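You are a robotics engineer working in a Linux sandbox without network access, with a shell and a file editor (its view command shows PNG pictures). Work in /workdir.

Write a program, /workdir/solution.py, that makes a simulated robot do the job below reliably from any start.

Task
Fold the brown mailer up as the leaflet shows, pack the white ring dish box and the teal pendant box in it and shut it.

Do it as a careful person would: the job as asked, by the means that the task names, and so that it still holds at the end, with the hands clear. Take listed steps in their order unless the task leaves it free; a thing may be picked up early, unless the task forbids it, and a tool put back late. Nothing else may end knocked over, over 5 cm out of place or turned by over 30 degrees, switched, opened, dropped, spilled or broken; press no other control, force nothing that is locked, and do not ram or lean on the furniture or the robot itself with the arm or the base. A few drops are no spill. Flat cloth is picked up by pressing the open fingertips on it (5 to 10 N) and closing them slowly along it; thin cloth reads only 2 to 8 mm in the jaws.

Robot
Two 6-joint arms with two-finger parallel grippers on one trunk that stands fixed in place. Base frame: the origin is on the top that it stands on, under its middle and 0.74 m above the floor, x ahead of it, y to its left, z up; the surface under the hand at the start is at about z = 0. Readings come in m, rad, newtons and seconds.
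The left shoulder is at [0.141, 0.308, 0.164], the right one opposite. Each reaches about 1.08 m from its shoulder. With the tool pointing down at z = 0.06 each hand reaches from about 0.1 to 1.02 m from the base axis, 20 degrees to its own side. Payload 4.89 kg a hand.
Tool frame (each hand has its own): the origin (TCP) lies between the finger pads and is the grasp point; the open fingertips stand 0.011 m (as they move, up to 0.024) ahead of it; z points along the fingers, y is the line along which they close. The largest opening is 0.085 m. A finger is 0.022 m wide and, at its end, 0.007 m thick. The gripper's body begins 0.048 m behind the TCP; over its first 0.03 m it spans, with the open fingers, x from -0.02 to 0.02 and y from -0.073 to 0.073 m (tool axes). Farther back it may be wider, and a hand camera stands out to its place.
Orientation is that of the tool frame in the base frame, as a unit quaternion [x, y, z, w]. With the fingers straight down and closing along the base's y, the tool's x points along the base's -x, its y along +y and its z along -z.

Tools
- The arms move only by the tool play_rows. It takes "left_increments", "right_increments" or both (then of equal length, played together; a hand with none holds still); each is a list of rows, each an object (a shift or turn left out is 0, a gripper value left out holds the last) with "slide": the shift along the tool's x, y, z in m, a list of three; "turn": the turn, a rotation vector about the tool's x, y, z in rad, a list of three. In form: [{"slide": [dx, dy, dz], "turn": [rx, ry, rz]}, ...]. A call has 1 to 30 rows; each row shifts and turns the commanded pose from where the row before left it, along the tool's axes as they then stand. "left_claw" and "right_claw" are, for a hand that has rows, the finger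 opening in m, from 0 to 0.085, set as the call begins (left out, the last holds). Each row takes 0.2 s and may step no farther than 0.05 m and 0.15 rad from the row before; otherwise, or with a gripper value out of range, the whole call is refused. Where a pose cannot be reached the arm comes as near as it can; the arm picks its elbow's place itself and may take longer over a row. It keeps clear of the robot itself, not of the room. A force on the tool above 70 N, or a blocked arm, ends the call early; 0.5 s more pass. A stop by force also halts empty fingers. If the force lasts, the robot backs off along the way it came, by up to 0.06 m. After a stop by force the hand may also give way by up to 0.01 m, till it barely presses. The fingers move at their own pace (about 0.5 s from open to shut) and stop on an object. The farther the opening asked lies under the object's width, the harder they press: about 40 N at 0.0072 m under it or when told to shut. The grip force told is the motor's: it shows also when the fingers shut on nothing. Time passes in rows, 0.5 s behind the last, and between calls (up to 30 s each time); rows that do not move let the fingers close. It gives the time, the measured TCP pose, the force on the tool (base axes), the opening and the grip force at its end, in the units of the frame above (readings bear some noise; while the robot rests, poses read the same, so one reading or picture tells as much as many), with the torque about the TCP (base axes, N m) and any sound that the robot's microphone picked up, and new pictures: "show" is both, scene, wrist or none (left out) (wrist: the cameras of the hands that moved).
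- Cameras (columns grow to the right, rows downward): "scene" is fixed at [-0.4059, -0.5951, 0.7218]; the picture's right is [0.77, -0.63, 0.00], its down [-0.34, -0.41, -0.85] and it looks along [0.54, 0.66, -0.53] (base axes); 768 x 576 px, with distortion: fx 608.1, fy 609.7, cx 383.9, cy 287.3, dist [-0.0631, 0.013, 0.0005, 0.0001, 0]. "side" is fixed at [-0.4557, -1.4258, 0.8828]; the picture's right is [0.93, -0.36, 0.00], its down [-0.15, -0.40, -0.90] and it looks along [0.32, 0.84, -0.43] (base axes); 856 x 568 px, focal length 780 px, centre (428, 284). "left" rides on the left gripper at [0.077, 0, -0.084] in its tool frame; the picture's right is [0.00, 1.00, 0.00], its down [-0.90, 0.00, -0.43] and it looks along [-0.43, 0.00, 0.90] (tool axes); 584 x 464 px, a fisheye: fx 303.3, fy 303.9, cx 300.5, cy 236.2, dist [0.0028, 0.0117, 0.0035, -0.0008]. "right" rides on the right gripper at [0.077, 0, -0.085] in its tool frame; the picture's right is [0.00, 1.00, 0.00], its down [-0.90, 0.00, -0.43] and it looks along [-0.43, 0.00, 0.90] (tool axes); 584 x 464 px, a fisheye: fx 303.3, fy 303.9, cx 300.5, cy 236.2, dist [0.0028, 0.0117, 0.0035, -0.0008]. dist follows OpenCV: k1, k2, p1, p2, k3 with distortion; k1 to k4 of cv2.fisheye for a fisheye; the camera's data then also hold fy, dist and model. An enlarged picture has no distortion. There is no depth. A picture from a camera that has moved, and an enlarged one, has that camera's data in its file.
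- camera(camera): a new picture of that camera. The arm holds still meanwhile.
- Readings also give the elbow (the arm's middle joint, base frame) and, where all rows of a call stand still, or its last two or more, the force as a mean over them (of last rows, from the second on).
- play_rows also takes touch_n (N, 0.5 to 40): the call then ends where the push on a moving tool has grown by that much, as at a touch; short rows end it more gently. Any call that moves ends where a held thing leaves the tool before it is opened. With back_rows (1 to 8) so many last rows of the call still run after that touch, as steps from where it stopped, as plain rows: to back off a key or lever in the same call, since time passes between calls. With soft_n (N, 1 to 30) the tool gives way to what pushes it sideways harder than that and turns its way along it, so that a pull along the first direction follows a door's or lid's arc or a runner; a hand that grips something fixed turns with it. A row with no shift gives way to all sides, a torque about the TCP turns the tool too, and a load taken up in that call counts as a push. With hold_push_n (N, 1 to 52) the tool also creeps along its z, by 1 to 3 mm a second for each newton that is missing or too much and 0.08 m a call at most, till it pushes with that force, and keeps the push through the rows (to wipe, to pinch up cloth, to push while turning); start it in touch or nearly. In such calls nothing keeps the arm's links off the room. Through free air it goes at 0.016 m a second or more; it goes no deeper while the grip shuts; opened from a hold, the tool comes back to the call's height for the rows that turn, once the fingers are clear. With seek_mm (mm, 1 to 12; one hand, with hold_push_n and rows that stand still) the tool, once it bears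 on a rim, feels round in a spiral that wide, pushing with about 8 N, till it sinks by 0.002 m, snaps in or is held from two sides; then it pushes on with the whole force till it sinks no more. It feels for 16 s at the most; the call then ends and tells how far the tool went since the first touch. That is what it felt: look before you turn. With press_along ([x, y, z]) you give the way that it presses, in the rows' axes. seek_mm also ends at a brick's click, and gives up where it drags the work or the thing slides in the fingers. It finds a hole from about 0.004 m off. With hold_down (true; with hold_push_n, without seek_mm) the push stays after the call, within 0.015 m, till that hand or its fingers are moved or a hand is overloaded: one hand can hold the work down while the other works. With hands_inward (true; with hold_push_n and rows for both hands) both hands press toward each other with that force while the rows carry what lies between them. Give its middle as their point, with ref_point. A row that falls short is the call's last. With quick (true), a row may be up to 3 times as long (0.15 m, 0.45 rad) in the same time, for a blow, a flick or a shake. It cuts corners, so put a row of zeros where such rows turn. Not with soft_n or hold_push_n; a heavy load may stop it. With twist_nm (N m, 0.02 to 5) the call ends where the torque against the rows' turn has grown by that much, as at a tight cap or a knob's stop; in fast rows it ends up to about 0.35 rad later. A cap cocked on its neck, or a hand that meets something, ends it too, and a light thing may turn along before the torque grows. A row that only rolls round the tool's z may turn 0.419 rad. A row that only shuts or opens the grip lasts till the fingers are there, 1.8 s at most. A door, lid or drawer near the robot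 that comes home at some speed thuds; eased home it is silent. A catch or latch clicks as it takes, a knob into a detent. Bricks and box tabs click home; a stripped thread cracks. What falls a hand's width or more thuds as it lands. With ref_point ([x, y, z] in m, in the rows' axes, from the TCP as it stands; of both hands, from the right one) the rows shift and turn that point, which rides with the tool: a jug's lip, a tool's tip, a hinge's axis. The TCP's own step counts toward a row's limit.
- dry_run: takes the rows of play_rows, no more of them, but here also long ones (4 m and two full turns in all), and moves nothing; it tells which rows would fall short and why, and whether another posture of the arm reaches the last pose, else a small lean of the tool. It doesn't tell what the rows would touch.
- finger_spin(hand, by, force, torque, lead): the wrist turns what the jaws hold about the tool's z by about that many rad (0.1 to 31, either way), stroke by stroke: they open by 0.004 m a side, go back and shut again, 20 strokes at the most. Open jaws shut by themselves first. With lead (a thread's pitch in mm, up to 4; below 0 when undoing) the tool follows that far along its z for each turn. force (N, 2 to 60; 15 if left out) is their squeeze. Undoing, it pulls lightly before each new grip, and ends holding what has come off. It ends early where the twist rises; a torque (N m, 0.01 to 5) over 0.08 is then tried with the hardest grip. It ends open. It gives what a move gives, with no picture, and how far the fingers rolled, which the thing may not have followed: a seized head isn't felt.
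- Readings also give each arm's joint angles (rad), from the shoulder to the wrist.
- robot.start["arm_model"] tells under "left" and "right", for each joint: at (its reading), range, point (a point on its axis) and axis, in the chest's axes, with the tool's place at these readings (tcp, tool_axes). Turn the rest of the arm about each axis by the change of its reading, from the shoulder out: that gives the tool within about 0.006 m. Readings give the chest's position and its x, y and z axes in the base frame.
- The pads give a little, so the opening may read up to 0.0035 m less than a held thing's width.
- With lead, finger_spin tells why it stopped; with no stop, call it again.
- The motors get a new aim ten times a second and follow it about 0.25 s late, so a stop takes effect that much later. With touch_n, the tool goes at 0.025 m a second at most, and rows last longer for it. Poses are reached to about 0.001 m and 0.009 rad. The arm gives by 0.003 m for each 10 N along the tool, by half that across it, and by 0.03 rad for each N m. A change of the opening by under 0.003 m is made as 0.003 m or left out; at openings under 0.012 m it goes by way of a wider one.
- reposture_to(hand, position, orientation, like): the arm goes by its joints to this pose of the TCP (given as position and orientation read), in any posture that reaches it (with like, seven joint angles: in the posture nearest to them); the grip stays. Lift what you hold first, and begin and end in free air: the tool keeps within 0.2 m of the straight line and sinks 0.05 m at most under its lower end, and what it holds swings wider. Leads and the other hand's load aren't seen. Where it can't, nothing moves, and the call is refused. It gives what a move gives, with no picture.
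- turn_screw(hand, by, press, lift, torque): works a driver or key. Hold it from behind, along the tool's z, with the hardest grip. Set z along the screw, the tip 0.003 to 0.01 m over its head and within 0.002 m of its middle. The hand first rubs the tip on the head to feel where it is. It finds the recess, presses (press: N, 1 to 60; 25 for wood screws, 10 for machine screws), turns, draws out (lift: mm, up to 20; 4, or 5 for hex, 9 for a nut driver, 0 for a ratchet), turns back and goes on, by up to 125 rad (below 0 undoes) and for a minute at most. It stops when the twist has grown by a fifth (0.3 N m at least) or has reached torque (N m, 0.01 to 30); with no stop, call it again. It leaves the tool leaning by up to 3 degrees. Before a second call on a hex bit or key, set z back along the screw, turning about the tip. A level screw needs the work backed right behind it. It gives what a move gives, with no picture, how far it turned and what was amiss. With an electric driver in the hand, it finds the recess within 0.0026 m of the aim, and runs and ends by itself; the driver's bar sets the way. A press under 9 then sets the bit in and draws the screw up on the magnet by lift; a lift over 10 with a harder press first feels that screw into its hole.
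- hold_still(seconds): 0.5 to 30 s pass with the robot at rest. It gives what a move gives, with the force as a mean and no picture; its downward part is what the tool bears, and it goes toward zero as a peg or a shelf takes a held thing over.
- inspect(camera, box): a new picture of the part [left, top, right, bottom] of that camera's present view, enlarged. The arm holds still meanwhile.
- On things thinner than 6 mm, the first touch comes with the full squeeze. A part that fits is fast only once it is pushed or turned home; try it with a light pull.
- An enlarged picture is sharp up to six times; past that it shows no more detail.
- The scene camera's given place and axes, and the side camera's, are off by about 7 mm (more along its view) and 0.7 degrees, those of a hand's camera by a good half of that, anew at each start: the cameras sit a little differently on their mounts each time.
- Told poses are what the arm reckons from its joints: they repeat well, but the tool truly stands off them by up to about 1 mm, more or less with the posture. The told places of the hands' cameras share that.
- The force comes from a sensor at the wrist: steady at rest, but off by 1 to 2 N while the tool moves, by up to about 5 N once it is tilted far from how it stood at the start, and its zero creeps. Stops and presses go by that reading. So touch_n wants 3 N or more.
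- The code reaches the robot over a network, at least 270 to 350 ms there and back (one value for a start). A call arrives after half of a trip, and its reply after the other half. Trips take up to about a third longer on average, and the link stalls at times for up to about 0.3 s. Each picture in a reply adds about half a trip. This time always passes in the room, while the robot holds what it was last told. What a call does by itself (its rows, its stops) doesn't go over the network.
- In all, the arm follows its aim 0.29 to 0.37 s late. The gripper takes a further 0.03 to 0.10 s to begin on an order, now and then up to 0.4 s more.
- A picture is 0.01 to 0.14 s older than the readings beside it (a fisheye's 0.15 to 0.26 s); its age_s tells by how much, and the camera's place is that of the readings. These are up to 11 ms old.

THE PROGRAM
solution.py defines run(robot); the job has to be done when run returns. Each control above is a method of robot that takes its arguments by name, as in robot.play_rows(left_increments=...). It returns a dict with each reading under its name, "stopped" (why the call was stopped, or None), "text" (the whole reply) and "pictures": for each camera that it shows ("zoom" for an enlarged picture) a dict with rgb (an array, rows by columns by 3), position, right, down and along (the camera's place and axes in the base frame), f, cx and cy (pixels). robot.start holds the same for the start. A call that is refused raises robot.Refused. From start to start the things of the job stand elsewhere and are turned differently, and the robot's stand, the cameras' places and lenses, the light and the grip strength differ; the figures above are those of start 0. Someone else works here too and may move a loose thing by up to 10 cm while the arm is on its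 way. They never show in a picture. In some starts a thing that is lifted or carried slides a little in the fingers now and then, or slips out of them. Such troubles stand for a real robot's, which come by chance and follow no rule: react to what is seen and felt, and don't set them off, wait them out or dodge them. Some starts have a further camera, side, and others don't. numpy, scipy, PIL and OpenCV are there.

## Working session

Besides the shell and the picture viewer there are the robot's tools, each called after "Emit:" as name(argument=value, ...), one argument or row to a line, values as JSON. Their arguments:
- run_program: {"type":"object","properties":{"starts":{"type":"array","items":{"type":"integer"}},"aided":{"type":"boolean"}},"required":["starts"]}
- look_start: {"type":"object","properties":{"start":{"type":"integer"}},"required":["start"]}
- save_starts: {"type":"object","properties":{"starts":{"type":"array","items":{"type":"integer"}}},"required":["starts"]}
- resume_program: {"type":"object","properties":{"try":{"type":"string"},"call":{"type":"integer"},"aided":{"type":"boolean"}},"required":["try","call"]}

Start 0 reads:
t: 0.0
left_position: [0.5121, 0.5802, 0.2527]
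left_orientation: [0.0, 1.0, 0.0, -0.001]
left_contact_force: [0.0, 0.0, 0.0]
left_moment: [0.0, 0.0, 0.0]
left_grip_width: 0.0853
left_gripper_force: 0.2
left_joint angles: [-0.623, -0.047, 0.0, 1.859, 1.81, 1.571, -0.623]
left_elbow: [0.0478, 0.4029, 0.5891]
right_position: [0.4747, 0.0105, 0.3166]
right_orientation: [0.0, 1.0, 0.0, 0.0]
right_contact_force: [0.0, 0.0, 0.0]
right_moment: [0.0, 0.0, 0.0]
right_grip_width: 0.0853
right_gripper_force: 0.0
right_joint angles: [0.578, 0.216, 0.0, 1.407, 1.623, 1.571, 0.578]
right_elbow: [0.1332, -0.364, 0.579]
chest position: [0.0001, 0.0, 0.164]
chest axes: [[1.0, 0.0, 0.0], [0.0, 1.0, 0.0], [0.0, 0.0, 1.0]]
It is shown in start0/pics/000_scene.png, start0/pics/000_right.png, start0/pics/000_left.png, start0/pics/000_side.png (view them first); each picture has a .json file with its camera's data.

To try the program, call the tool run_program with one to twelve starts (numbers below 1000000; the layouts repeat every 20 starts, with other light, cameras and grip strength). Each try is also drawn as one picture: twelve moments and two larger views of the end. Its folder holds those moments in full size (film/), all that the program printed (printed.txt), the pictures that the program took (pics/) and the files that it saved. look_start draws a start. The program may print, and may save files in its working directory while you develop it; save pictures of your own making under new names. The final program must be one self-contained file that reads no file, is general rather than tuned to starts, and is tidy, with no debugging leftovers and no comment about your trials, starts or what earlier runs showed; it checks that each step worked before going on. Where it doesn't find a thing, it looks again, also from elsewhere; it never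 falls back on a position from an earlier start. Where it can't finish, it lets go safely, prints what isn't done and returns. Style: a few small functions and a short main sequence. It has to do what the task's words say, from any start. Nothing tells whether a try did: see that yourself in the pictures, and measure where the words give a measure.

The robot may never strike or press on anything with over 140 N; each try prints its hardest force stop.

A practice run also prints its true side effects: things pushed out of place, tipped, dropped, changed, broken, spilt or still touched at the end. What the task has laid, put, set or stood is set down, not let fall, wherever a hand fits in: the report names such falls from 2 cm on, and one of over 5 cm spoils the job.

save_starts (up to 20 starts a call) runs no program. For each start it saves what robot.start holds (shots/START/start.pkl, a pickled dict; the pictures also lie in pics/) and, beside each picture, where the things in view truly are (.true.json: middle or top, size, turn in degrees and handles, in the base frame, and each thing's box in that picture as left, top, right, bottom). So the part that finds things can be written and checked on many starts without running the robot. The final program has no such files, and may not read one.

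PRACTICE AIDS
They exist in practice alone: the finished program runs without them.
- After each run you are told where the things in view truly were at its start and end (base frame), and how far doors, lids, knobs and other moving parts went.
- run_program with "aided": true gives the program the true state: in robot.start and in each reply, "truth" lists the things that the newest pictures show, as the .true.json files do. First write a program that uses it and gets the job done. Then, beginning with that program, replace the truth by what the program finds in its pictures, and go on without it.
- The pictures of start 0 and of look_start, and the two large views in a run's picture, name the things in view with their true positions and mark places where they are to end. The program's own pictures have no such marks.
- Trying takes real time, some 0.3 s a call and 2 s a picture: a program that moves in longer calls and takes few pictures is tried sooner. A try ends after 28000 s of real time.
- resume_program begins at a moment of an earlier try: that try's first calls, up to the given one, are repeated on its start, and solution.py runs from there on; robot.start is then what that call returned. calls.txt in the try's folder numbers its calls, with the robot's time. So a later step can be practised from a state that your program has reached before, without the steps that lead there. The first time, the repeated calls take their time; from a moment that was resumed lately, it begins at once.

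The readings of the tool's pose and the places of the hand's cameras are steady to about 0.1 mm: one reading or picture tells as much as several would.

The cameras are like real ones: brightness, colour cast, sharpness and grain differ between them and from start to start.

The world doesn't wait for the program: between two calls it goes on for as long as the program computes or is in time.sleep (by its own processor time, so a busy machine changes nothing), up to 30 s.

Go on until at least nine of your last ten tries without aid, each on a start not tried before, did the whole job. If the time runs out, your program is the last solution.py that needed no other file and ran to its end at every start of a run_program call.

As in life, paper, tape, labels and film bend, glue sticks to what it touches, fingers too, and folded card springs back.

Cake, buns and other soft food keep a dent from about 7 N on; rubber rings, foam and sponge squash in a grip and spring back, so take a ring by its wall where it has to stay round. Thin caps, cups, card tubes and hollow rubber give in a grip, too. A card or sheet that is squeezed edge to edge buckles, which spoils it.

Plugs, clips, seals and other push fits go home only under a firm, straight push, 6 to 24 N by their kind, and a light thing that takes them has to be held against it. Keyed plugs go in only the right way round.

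```bash
cd /workdir; ls -laR . | head -50; for f in start0/pics/*.json; do echo $f; cat $f; echo; done; nproc; free -g; python3 -V
```

```text
.:
total 16
drwxr-xr-x  4 agent agent 4096 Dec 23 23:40 .
drwxr-xr-x 22 root  root  4096 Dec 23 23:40 ..
drwxr-xr-x  2 agent agent 4096 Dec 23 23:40 pics
drwxr-xr-x  3 agent agent 4096 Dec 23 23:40 start0

./pics:
total 8
drwxr-xr-x 2 agent agent 4096 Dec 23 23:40 .
drwxr-xr-x 4 agent agent 4096 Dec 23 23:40 ..

./start0:
total 12
drwxr-xr-x 3 agent agent 4096 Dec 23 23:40 .
drwxr-xr-x 4 agent agent 4096 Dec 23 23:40 ..
drwxr-xr-x 2 agent agent 4096 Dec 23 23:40 pics

./start0/pics:
total 1924
drwxr-xr-x 2 agent agent   4096 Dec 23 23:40 .
drwxr-xr-x 3 agent agent   4096 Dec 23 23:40 ..
-rw-r--r-- 1 agent agent    269 Jan  1  1970 000_left.json
-rw-r--r-- 1 agent agent 329897 Jan  1  1970 000_left.png
-rw-r--r-- 1 agent agent    272 Jan  1  1970 000_right.json
-rw-r--r-- 1 agent agent 405509 Jan  1  1970 000_right.png
-rw-r--r-- 1 agent agent    277 Jan  1  1970 000_scene.json
-rw-r--r-- 1 agent agent 632374 Jan  1  1970 000_scene.png
-rw-r--r-- 1 agent agent    199 Jan  1  1970 000_side.json
-rw-r--r-- 1 agent agent 566553 Jan  1  1970 000_side.png
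start0/pics/000_left.json
{"position": [0.4354, 0.5795, 0.3372], "right": [0.0016, 1.0, -0.001], "down": [0.903, -0.001, 0.4297], "along": [0.4297, -0.0016, -0.903], "f": 303.3, "cx": 300.5, "cy": 236.2, "fy": 303.9, "dist": [0.0028, 0.0117, 0.0035, -0.0008], "model": "fisheye", "age_s": 0.231}
start0/pics/000_right.json
{"position": [0.3974, 0.0098, 0.4016], "right": [0.0015, 1.0, -0.0007], "down": [0.9025, -0.001, 0.4306], "along": [0.4306, -0.0013, -0.9025], "f": 303.3, "cx": 300.5, "cy": 236.2, "fy": 303.9, "dist": [0.0028, 0.0117, 0.0035, -0.0008], "model": "fisheye", "age_s": 0.206}
start0/pics/000_scene.json
{"position": [-0.4059, -0.5951, 0.7218], "right": [0.7729, -0.6346, 0.0], "down": [-0.3367, -0.4101, -0.8476], "along": [0.5379, 0.6551, -0.5306], "f": 608.1, "cx": 383.9, "cy": 287.3, "fy": 609.7, "dist": [-0.0631, 0.013, 0.0005, 0.0001, 0], "model": "radial", "age_s": 0.057}
start0/pics/000_side.json
{"position": [-0.4557, -1.4258, 0.8828], "right": [0.934, -0.3572, 0.0], "down": [-0.1548, -0.4048, -0.9012], "along": [0.3219, 0.8417, -0.4334], "f": 780.3, "cx": 428.0, "cy": 284.0, "age_s": 0.074}
2
               total        used        free      shared  buff/cache   available
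Mem:               3           0           3           0           0           3
Swap:              0           0           0
Python 3.13.15
```

View /workdir/start0/pics/000_scene.png

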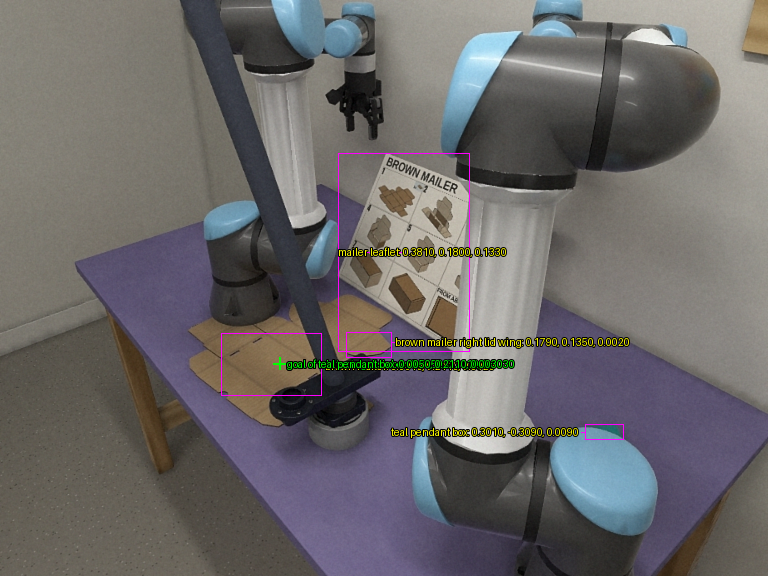

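View /workdir/start0/pics/000_right.png

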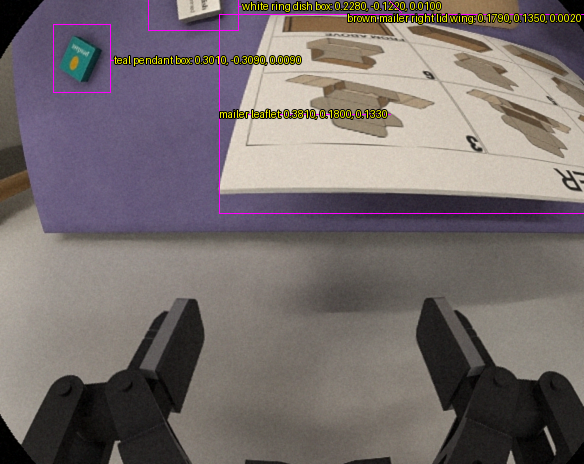

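View /workdir/start0/pics/000_left.png

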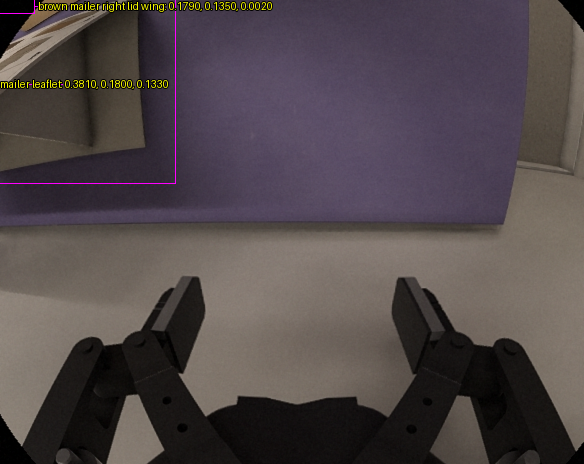

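View /workdir/start0/pics/000_side.png

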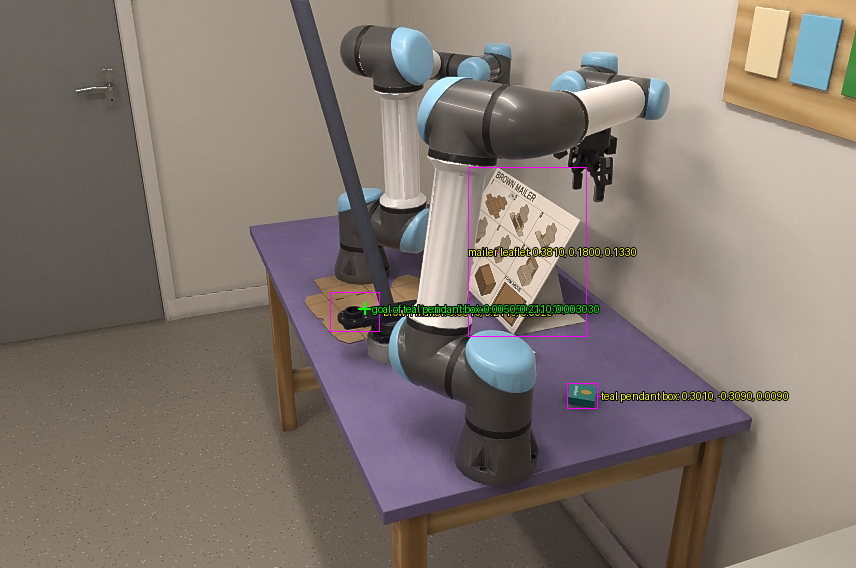

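Emit:
save_starts(
  starts=[0,1,2,3,4,5,6,7,8,9,10,11,12,13,14,15,16,17,18,19],
)

```text
shots/0: start.pkl, pics/000_scene.true.json, pics/000_right.true.json, pics/000_left.true.json, pics/000_side.true.json
shots/1: start.pkl, pics/000_scene.true.json, pics/000_right.true.json, pics/000_left.true.json, pics/000_side.true.json
shots/2: start.pkl, pics/000_scene.true.json, pics/000_right.true.json, pics/000_left.true.json, pics/000_side.true.json
shots/3: start.pkl, pics/000_scene.true.json, pics/000_right.true.json, pics/000_left.true.json, pics/000_side.true.json
shots/4: start.pkl, pics/000_scene.true.json, pics/000_right.true.json, pics/000_left.true.json, pics/000_side.true.json
shots/5: start.pkl, pics/000_scene.true.json, pics/000_right.true.json, pics/000_left.true.json, pics/000_side.true.json
shots/6: start.pkl, pics/000_scene.true.json, pics/000_right.true.json, pics/000_left.true.json, pics/000_side.true.json
shots/7: start.pkl, pics/000_scene.true.json, pics/000_right.true.json, pics/000_left.true.json, pics/000_side.true.json
shots/8: start.pkl, pics/000_scene.true.json, pics/000_right.true.json, pics/000_left.true.json, pics/000_side.true.json
shots/9: start.pkl, pics/000_scene.true.json, pics/000_right.true.json, pics/000_left.true.json, pics/000_side.true.json
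shots/10: start.pkl, pics/000_scene.true.json, pics/000_right.true.json, pics/000_left.true.json, pics/000_side.true.json
shots/11: start.pkl, pics/000_scene.true.json, pics/000_right.true.json, pics/000_left.true.json, pics/000_side.true.json
shots/12: start.pkl, pics/000_scene.true.json, pics/000_right.true.json, pics/000_left.true.json, pics/000_side.true.json
shots/13: start.pkl, pics/000_scene.true.json, pics/000_right.true.json, pics/000_left.true.json, pics/000_side.true.json
shots/14: start.pkl, pics/000_scene.true.json, pics/000_right.true.json, pics/000_left.true.json, pics/000_side.true.json
shots/15: start.pkl, pics/000_scene.true.json, pics/000_right.true.json, pics/000_left.true.json, pics/000_side.true.json
shots/16: start.pkl, pics/000_scene.true.json, pics/000_right.true.json, pics/000_left.true.json, pics/000_side.true.json
shots/17: start.pkl, pics/000_scene.true.json, pics/000_right.true.json, pics/000_left.true.json, pics/000_side.true.json
shots/18: start.pkl, pics/000_scene.true.json, pics/000_right.true.json, pics/000_left.true.json, pics/000_side.true.json
shots/19: start.pkl, pics/000_scene.true.json, pics/000_right.true.json, pics/000_left.true.json, pics/000_side.true.json
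```

```bash
cd /workdir; ls shots/0 shots/0/pics; for f in shots/0/pics/*.true.json; do echo $f; cat $f; echo; done; python3 -c "
import pickle
d=pickle.load(open('shots/0/start.pkl','rb'))
for k,v in d.items():
    if k=='pictures':
        for c,p in v.items(): print(c,{a:(b if a!='rgb' else b.shape) for a,b in p.items()})
    else: print(k,':',v)
"; pip list 2>/dev/null
```

```text
shots/0:
pics
start.pkl

shots/0/pics:
000_left.json
000_left.png
000_left.true.json
000_right.json
000_right.png
000_right.true.json
000_scene.json
000_scene.png
000_scene.true.json
000_side.json
000_side.png
000_side.true.json
shots/0/pics/000_left.true.json
{"time_s": 0.0, "things": [{"name": "brown mailer", "centre": [0.001, 0.211, 0.002], "size": [0.176, 0.105, 0.003], "yaw": -82.0, "tilt": 0, "foot_top_z": [0.0, 0.003]}, {"name": "white ring dish box", "centre": [0.228, -0.122, 0.01], "size": [0.108, 0.054, 0.02], "yaw": 6.0, "tilt": 0, "foot_top_z": [0.0, 0.02]}, {"name": "brown mailer inside", "top": [0.005, 0.211, 0.003], "size": [0.132, 0.078], "yaw": -82.0}, {"name": "teal pendant box", "centre": [0.301, -0.309, 0.009], "size": [0.052, 0.052, 0.018], "yaw": -127.0, "tilt": 0, "foot_top_z": [0.0, 0.018]}, {"name": "mailer leaflet", "centre": [0.381, 0.18, 0.133], "size": [0.42, 0.193, 0.265], "yaw": -90.0, "tilt": 0, "foot_top_z": [0.0, 0.265], "box": [-51, -14, 175, 183]}, {"name": "brown mailer right lid wing", "centre": [0.179, 0.135, 0.002], "handles": [[0.192, 0.114, 0.002]], "moves": "turns", "axis": [-0.99, -0.14, 0.0], "pivot": [0.174, 0.157, 0.002], "now": 0.0, "shut_open": [90.0, 0.0], "box": [-8, -41, 34, 13]}]}
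shots/0/pics/000_right.true.json
{"time_s": 0.0, "things": [{"name": "brown mailer", "centre": [0.001, 0.211, 0.002], "size": [0.176, 0.105, 0.003], "yaw": -82.0, "tilt": 0, "foot_top_z": [0.0, 0.003]}, {"name": "white ring dish box", "centre": [0.228, -0.122, 0.01], "size": [0.108, 0.054, 0.02], "yaw": 6.0, "tilt": 0, "foot_top_z": [0.0, 0.02], "box": [148, -67, 238, 30]}, {"name": "brown mailer inside", "top": [0.005, 0.211, 0.003], "size": [0.132, 0.078], "yaw": -82.0}, {"name": "teal pendant box", "centre": [0.301, -0.309, 0.009], "size": [0.052, 0.052, 0.018], "yaw": -127.0, "tilt": 0, "foot_top_z": [0.0, 0.018], "box": [53, 24, 110, 92]}, {"name": "mailer leaflet", "centre": [0.381, 0.18, 0.133], "size": [0.42, 0.193, 0.265], "yaw": -90.0, "tilt": 0, "foot_top_z": [0.0, 0.265], "box": [219, 14, 654, 213]}, {"name": "brown mailer right lid wing", "centre": [0.179, 0.135, 0.002], "handles": [[0.192, 0.114, 0.002]], "moves": "turns", "axis": [-0.99, -0.14, 0.0], "pivot": [0.174, 0.157, 0.002], "now": 0.0, "shut_open": [90.0, 0.0], "box": [370, -86, 432, -19]}]}
shots/0/pics/000_scene.true.json
{"time_s": 0.0, "things": [{"name": "brown mailer", "centre": [0.001, 0.211, 0.002], "size": [0.176, 0.105, 0.003], "yaw": -82.0, "tilt": 0, "foot_top_z": [0.0, 0.003], "box": [221, 333, 321, 395]}, {"name": "white ring dish box", "centre": [0.228, -0.122, 0.01], "size": [0.108, 0.054, 0.02], "yaw": 6.0, "tilt": 0, "foot_top_z": [0.0, 0.02]}, {"name": "brown mailer inside", "top": [0.005, 0.211, 0.003], "size": [0.132, 0.078], "yaw": -82.0}, {"name": "teal pendant box", "centre": [0.301, -0.309, 0.009], "size": [0.052, 0.052, 0.018], "yaw": -127.0, "tilt": 0, "foot_top_z": [0.0, 0.018], "box": [585, 424, 623, 439]}, {"name": "mailer leaflet", "centre": [0.381, 0.18, 0.133], "size":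 [0.42, 0.193, 0.265], "yaw": -90.0, "tilt": 0, "foot_top_z": [0.0, 0.265], "box": [338, 153, 469, 351]}, {"name": "brown mailer right lid wing", "centre": [0.179, 0.135, 0.002], "handles": [[0.192, 0.114, 0.002]], "moves": "turns", "axis": [-0.99, -0.14, 0.0], "pivot": [0.174, 0.157, 0.002], "now": 0.0, "shut_open": [90.0, 0.0], "box": [346, 332, 391, 357]}]}
shots/0/pics/000_side.true.json
{"time_s": 0.0, "things": [{"name": "brown mailer", "centre": [0.001, 0.211, 0.002], "size": [0.176, 0.105, 0.003], "yaw": -82.0, "tilt": 0, "foot_top_z": [0.0, 0.003], "box": [330, 292, 379, 331]}, {"name": "white ring dish box", "centre": [0.228, -0.122, 0.01], "size": [0.108, 0.054, 0.02], "yaw": 6.0, "tilt": 0, "foot_top_z": [0.0, 0.02]}, {"name": "brown mailer inside", "top": [0.005, 0.211, 0.003], "size": [0.132, 0.078], "yaw": -82.0}, {"name": "teal pendant box", "centre": [0.301, -0.309, 0.009], "size": [0.052, 0.052, 0.018], "yaw": -127.0, "tilt": 0, "foot_top_z": [0.0, 0.018], "box": [567, 383, 597, 408]}, {"name": "mailer leaflet", "centre": [0.381, 0.18, 0.133], "size": [0.42, 0.193, 0.265], "yaw": -90.0, "tilt": 0, "foot_top_z": [0.0, 0.265], "box": [468, 167, 586, 336]}, {"name": "brown mailer right lid wing", "centre": [0.179, 0.135, 0.002], "handles": [[0.192, 0.114, 0.002]], "moves": "turns", "axis": [-0.99, -0.14, 0.0], "pivot": [0.174, 0.157, 0.002], "now": 0.0, "shut_open": [90.0, 0.0]}]}
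stopped : None
text : t: 0.0
left_position: [0.5121, 0.5802, 0.2527]
left_orientation: [0.0, 1.0, 0.0, -0.001]
left_contact_force: [0.0, 0.0, 0.0]
left_moment: [0.0, 0.0, 0.0]
left_grip_width: 0.0853
left_gripper_force: 0.2
left_joint angles: [-0.623, -0.047, 0.0, 1.859, 1.81, 1.571, -0.623]
left_elbow: [0.0478, 0.4029, 0.5891]
right_position: [0.4747, 0.0105, 0.3166]
right_orientation: [0.0, 1.0, 0.0, 0.0]
right_contact_force: [0.0, 0.0, 0.0]
right_moment: [0.0, 0.0, 0.0]
right_grip_width: 0.0853
right_gripper_force: 0.0
right_joint angles: [0.578, 0.216, 0.0, 1.407, 1.623, 1.571, 0.578]
right_elbow: [0.1332, -0.364, 0.579]
chest position: [0.0001, 0.0, 0.164]
chest axes: [[1.0, 0.0, 0.0], [0.0, 1.0, 0.0], [0.0, 0.0, 1.0]]
t : 0.0
left_position : [0.5121, 0.5802, 0.2527]
left_orientation : [0.0, 1.0, 0.0, -0.001]
left_contact_force : [0.0, 0.0, 0.0]
left_moment : [0.0, 0.0, 0.0]
left_grip_width : 0.0853
left_gripper_force : 0.2
left_joint angles : [-0.623, -0.047, 0.0, 1.859, 1.81, 1.571, -0.623]
left_elbow : [0.0478, 0.4029, 0.5891]
right_position : [0.4747, 0.0105, 0.3166]
right_orientation : [0.0, 1.0, 0.0, 0.0]
right_contact_force : [0.0, 0.0, 0.0]
right_moment : [0.0, 0.0, 0.0]
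right_grip_width : 0.0853
right_gripper_force : 0.0
right_joint angles : [0.578, 0.216, 0.0, 1.407, 1.623, 1.571, 0.578]
right_elbow : [0.1332, -0.364, 0.579]
chest position : [0.0001, 0.0, 0.164]
chest axes : [[1.0, 0.0, 0.0], [0.0, 1.0, 0.0], [0.0, 0.0, 1.0]]
scene {'position': array([-0.4059, -0.5951,  0.7218]), 'right': array([ 0.7729, -0.6346,  0.    ]), 'down': array([-0.3367, -0.4101, -0.8476]), 'along': array([ 0.5379,  0.6551, -0.5306]), 'f': 608.1, 'cx': 383.9, 'cy': 287.3, 'fy': 609.7, 'dist': array([-0.0631,  0.013 ,  0.0005,  0.0001,  0.    ]), 'model': 'radial', 'age_s': 0.057, 'rgb': (576, 768, 3)}
right {'position': array([0.3974, 0.0098, 0.4016]), 'right': array([ 1.5e-03,  1.0e+00, -7.0e-04]), 'down': array([ 0.9025, -0.001 ,  0.4306]), 'along': array([ 0.4306, -0.0013, -0.9025]), 'f': 303.3, 'cx': 300.5, 'cy': 236.2, 'fy': 303.9, 'dist': array([ 0.0028,  0.0117,  0.0035, -0.0008]), 'model': 'fisheye', 'age_s': 0.206, 'rgb': (464, 584, 3)}
left {'position': array([0.4354, 0.5795, 0.3372]), 'right': array([ 0.0016,  1.    , -0.001 ]), 'down': array([ 0.903 , -0.001 ,  0.4297]), 'along': array([ 0.4297, -0.0016, -0.903 ]), 'f': 303.3, 'cx': 300.5, 'cy': 236.2, 'fy': 303.9, 'dist': array([ 0.0028,  0.0117,  0.0035, -0.0008]), 'model': 'fisheye', 'age_s': 0.231, 'rgb': (464, 584, 3)}
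side {'position': array([-0.4557, -1.4258,  0.8828]), 'right': array([ 0.934 , -0.3572,  0.    ]), 'down': array([-0.1548, -0.4048, -0.9012]), 'along': array([ 0.3219,  0.8417, -0.4334]), 'f': 780.3, 'cx': 428.0, 'cy': 284.0, 'age_s': 0.074, 'rgb': (568, 856, 3)}
arm_model : {'left': {'at': [-0.62361, -0.04677, 0.0, 1.85878, 1.81078, 1.57149, -0.62361], 'range': [[-2.96706, 2.96706], [-1.65806, 1.95477], [0.0, 0.0], [0.03491, 2.86234], [-1.15192, 4.76475], [-2.96706, 2.96706], [-3.05433, 3.05433]], 'point': [[0.06, 0.42, 0.0], [0.1406, 0.308, 0.0], [0.1406, 0.308, 0.0], [0.0479, 0.4027, 0.4246], [0.3569, 0.625, 0.3309], [0.4311, 0.5219, 0.3309], [0.5122, 0.5803, 0.2308]], 'axis': [[0.0, 0.0, -1.0], [-0.5839, 0.8118, 0.0], [0.0, 0.0, 0.0], [-0.5839, 0.8118, 0.0], [0.5839, -0.8118, 0.0], [0.8118, 0.5839, -0.0012], [0.0013, 0.0002, 1.0]], 'slides': [False, False, False, False, False, False, False], 'tcp': [0.512, 0.5802, 0.0888], 'tool_axes': [[-1.0, 0.0001, 0.0013], [0.0001, 1.0, -0.0002], [-0.0013, -0.0002, -1.0]]}, 'right': {'at': [0.57805, 0.21625, 0.0, 1.40674, 1.62281, 1.5708, 0.57823], 'range': [[-2.96706, 2.96706], [-1.65806, 1.95477], [0.0, 0.0], [0.03491, 2.86234], [-1.15192, 4.76475], [-2.96706, 2.96706], [-3.05433, 3.05433]], 'point': [[0.06, -0.42, 0.0], [-0.0154, -0.3044, 0.0], [-0.0154, -0.3044, 0.0], [0.1326, -0.3643, 0.4151], [0.4604, -0.1504, 0.3947], [0.391, -0.044, 0.3947], [0.4748, 0.0106, 0.2947]], 'axis': [[0.0, 0.0, 1.0], [-0.5464, 0.8375, 0.0], [0.0, 0.0, 0.0], [-0.5464, 0.8375, 0.0], [0.5464, -0.8375, 0.0], [-0.8375, -0.5464, 0.0002], [-0.0001, -0.0001, -1.0]], 'slides': [False, False, False, False, False, False, False], 'tcp': [0.4747, 0.0106, 0.1526], 'tool_axes': [[-1.0, 0.0002, 0.0001], [0.0002, 1.0, -0.0001], [-0.0001, -0.0001, -1.0]]}}
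```

```bash
cd /workdir; mkdir -p tmp; python3 -c "
from PIL import Image
for cam in ['scene','side']:
  for part in range(2):
    ims=[Image.open(f'shots/{i}/pics/000_{cam}.png').convert('RGB').resize((512,384)) for i in range(part*10,part*10+10)]
    W=Image.new('RGB',(512*4,384*3))
    for i,m in enumerate(ims): W.paste(m,((i%4)*512,(i//4)*384))
    W.save(f'tmp/{cam}{part}.png')
"
```

```text
(no output)
```

View /workdir/tmp/scene0.png

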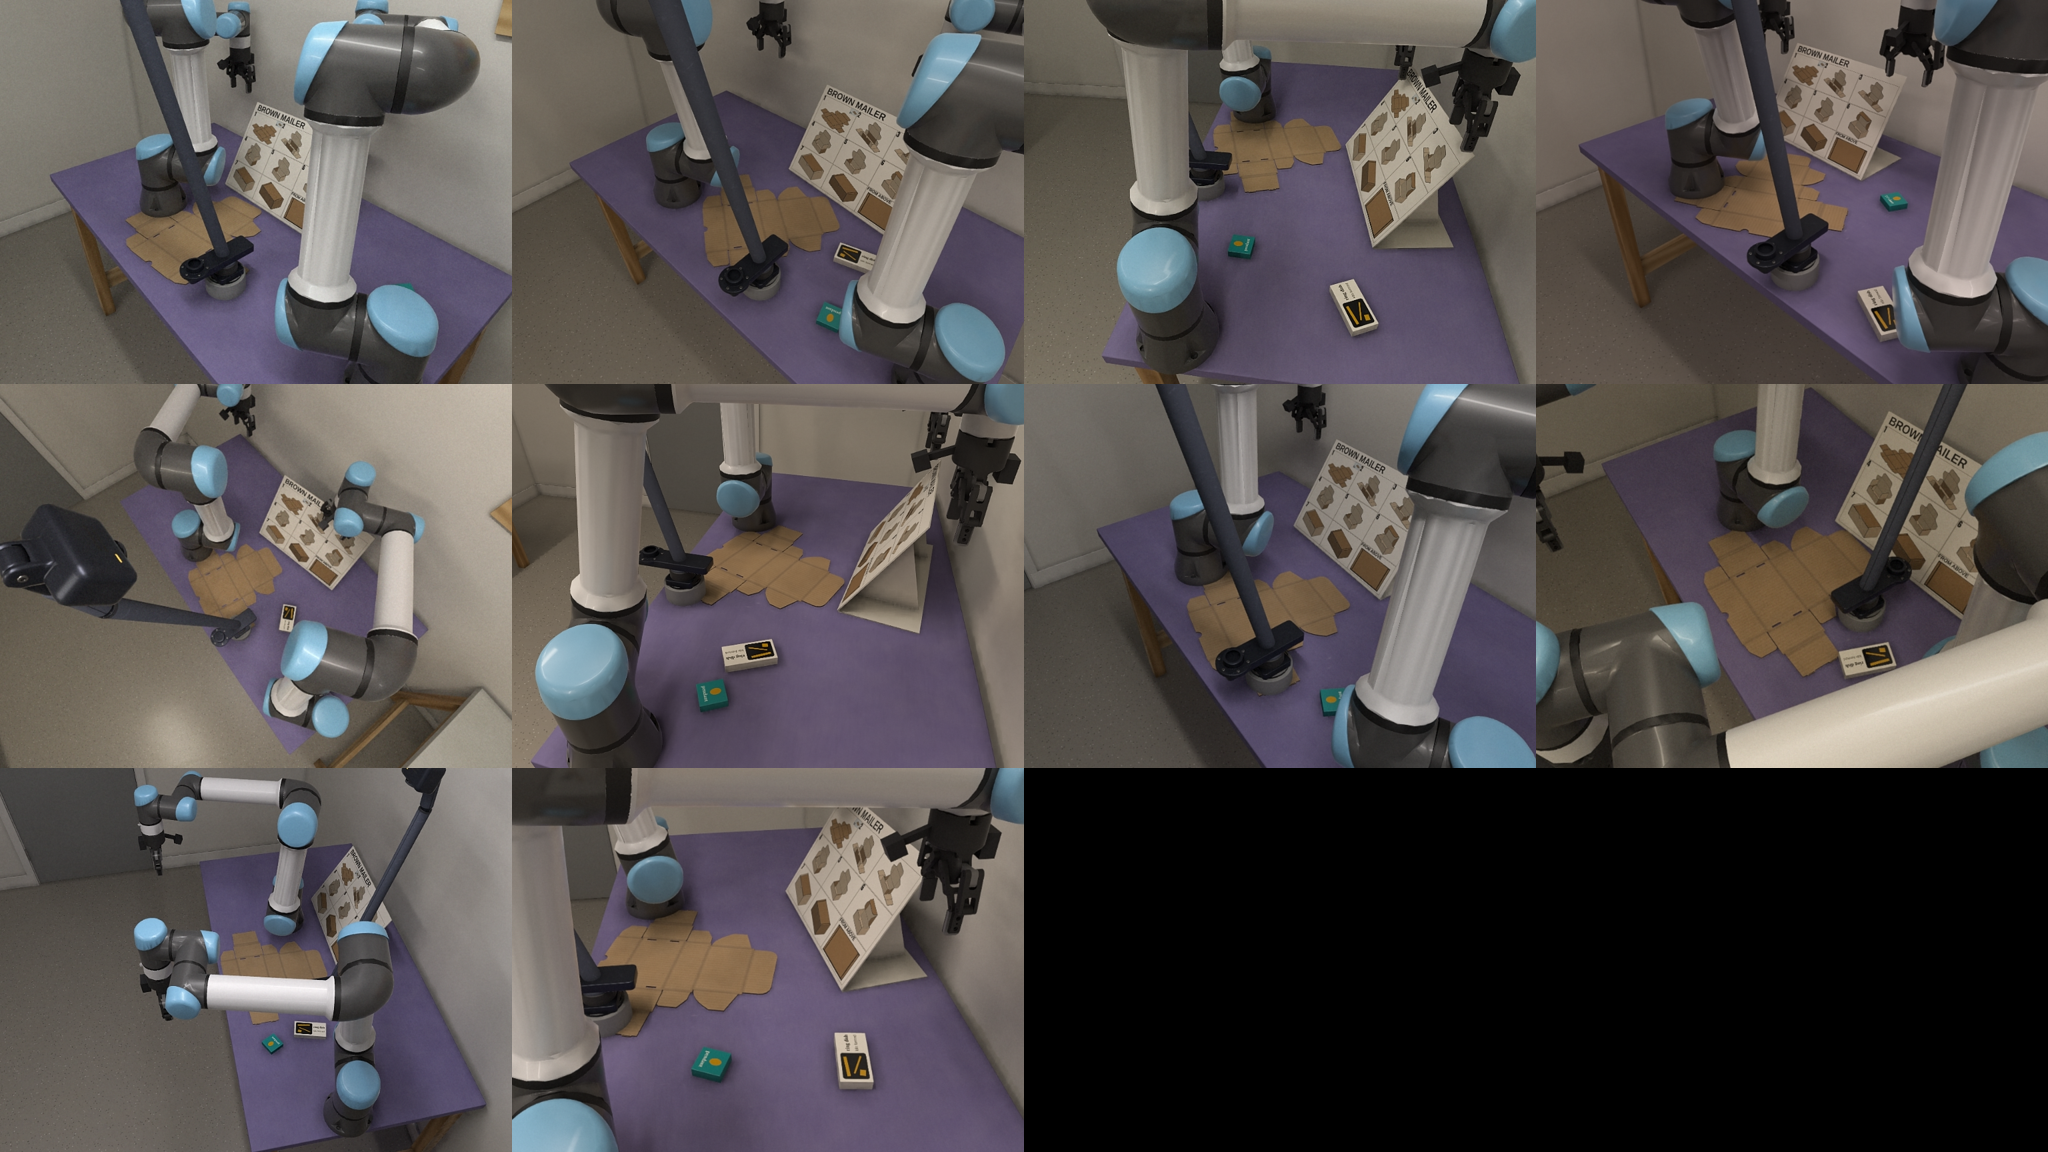

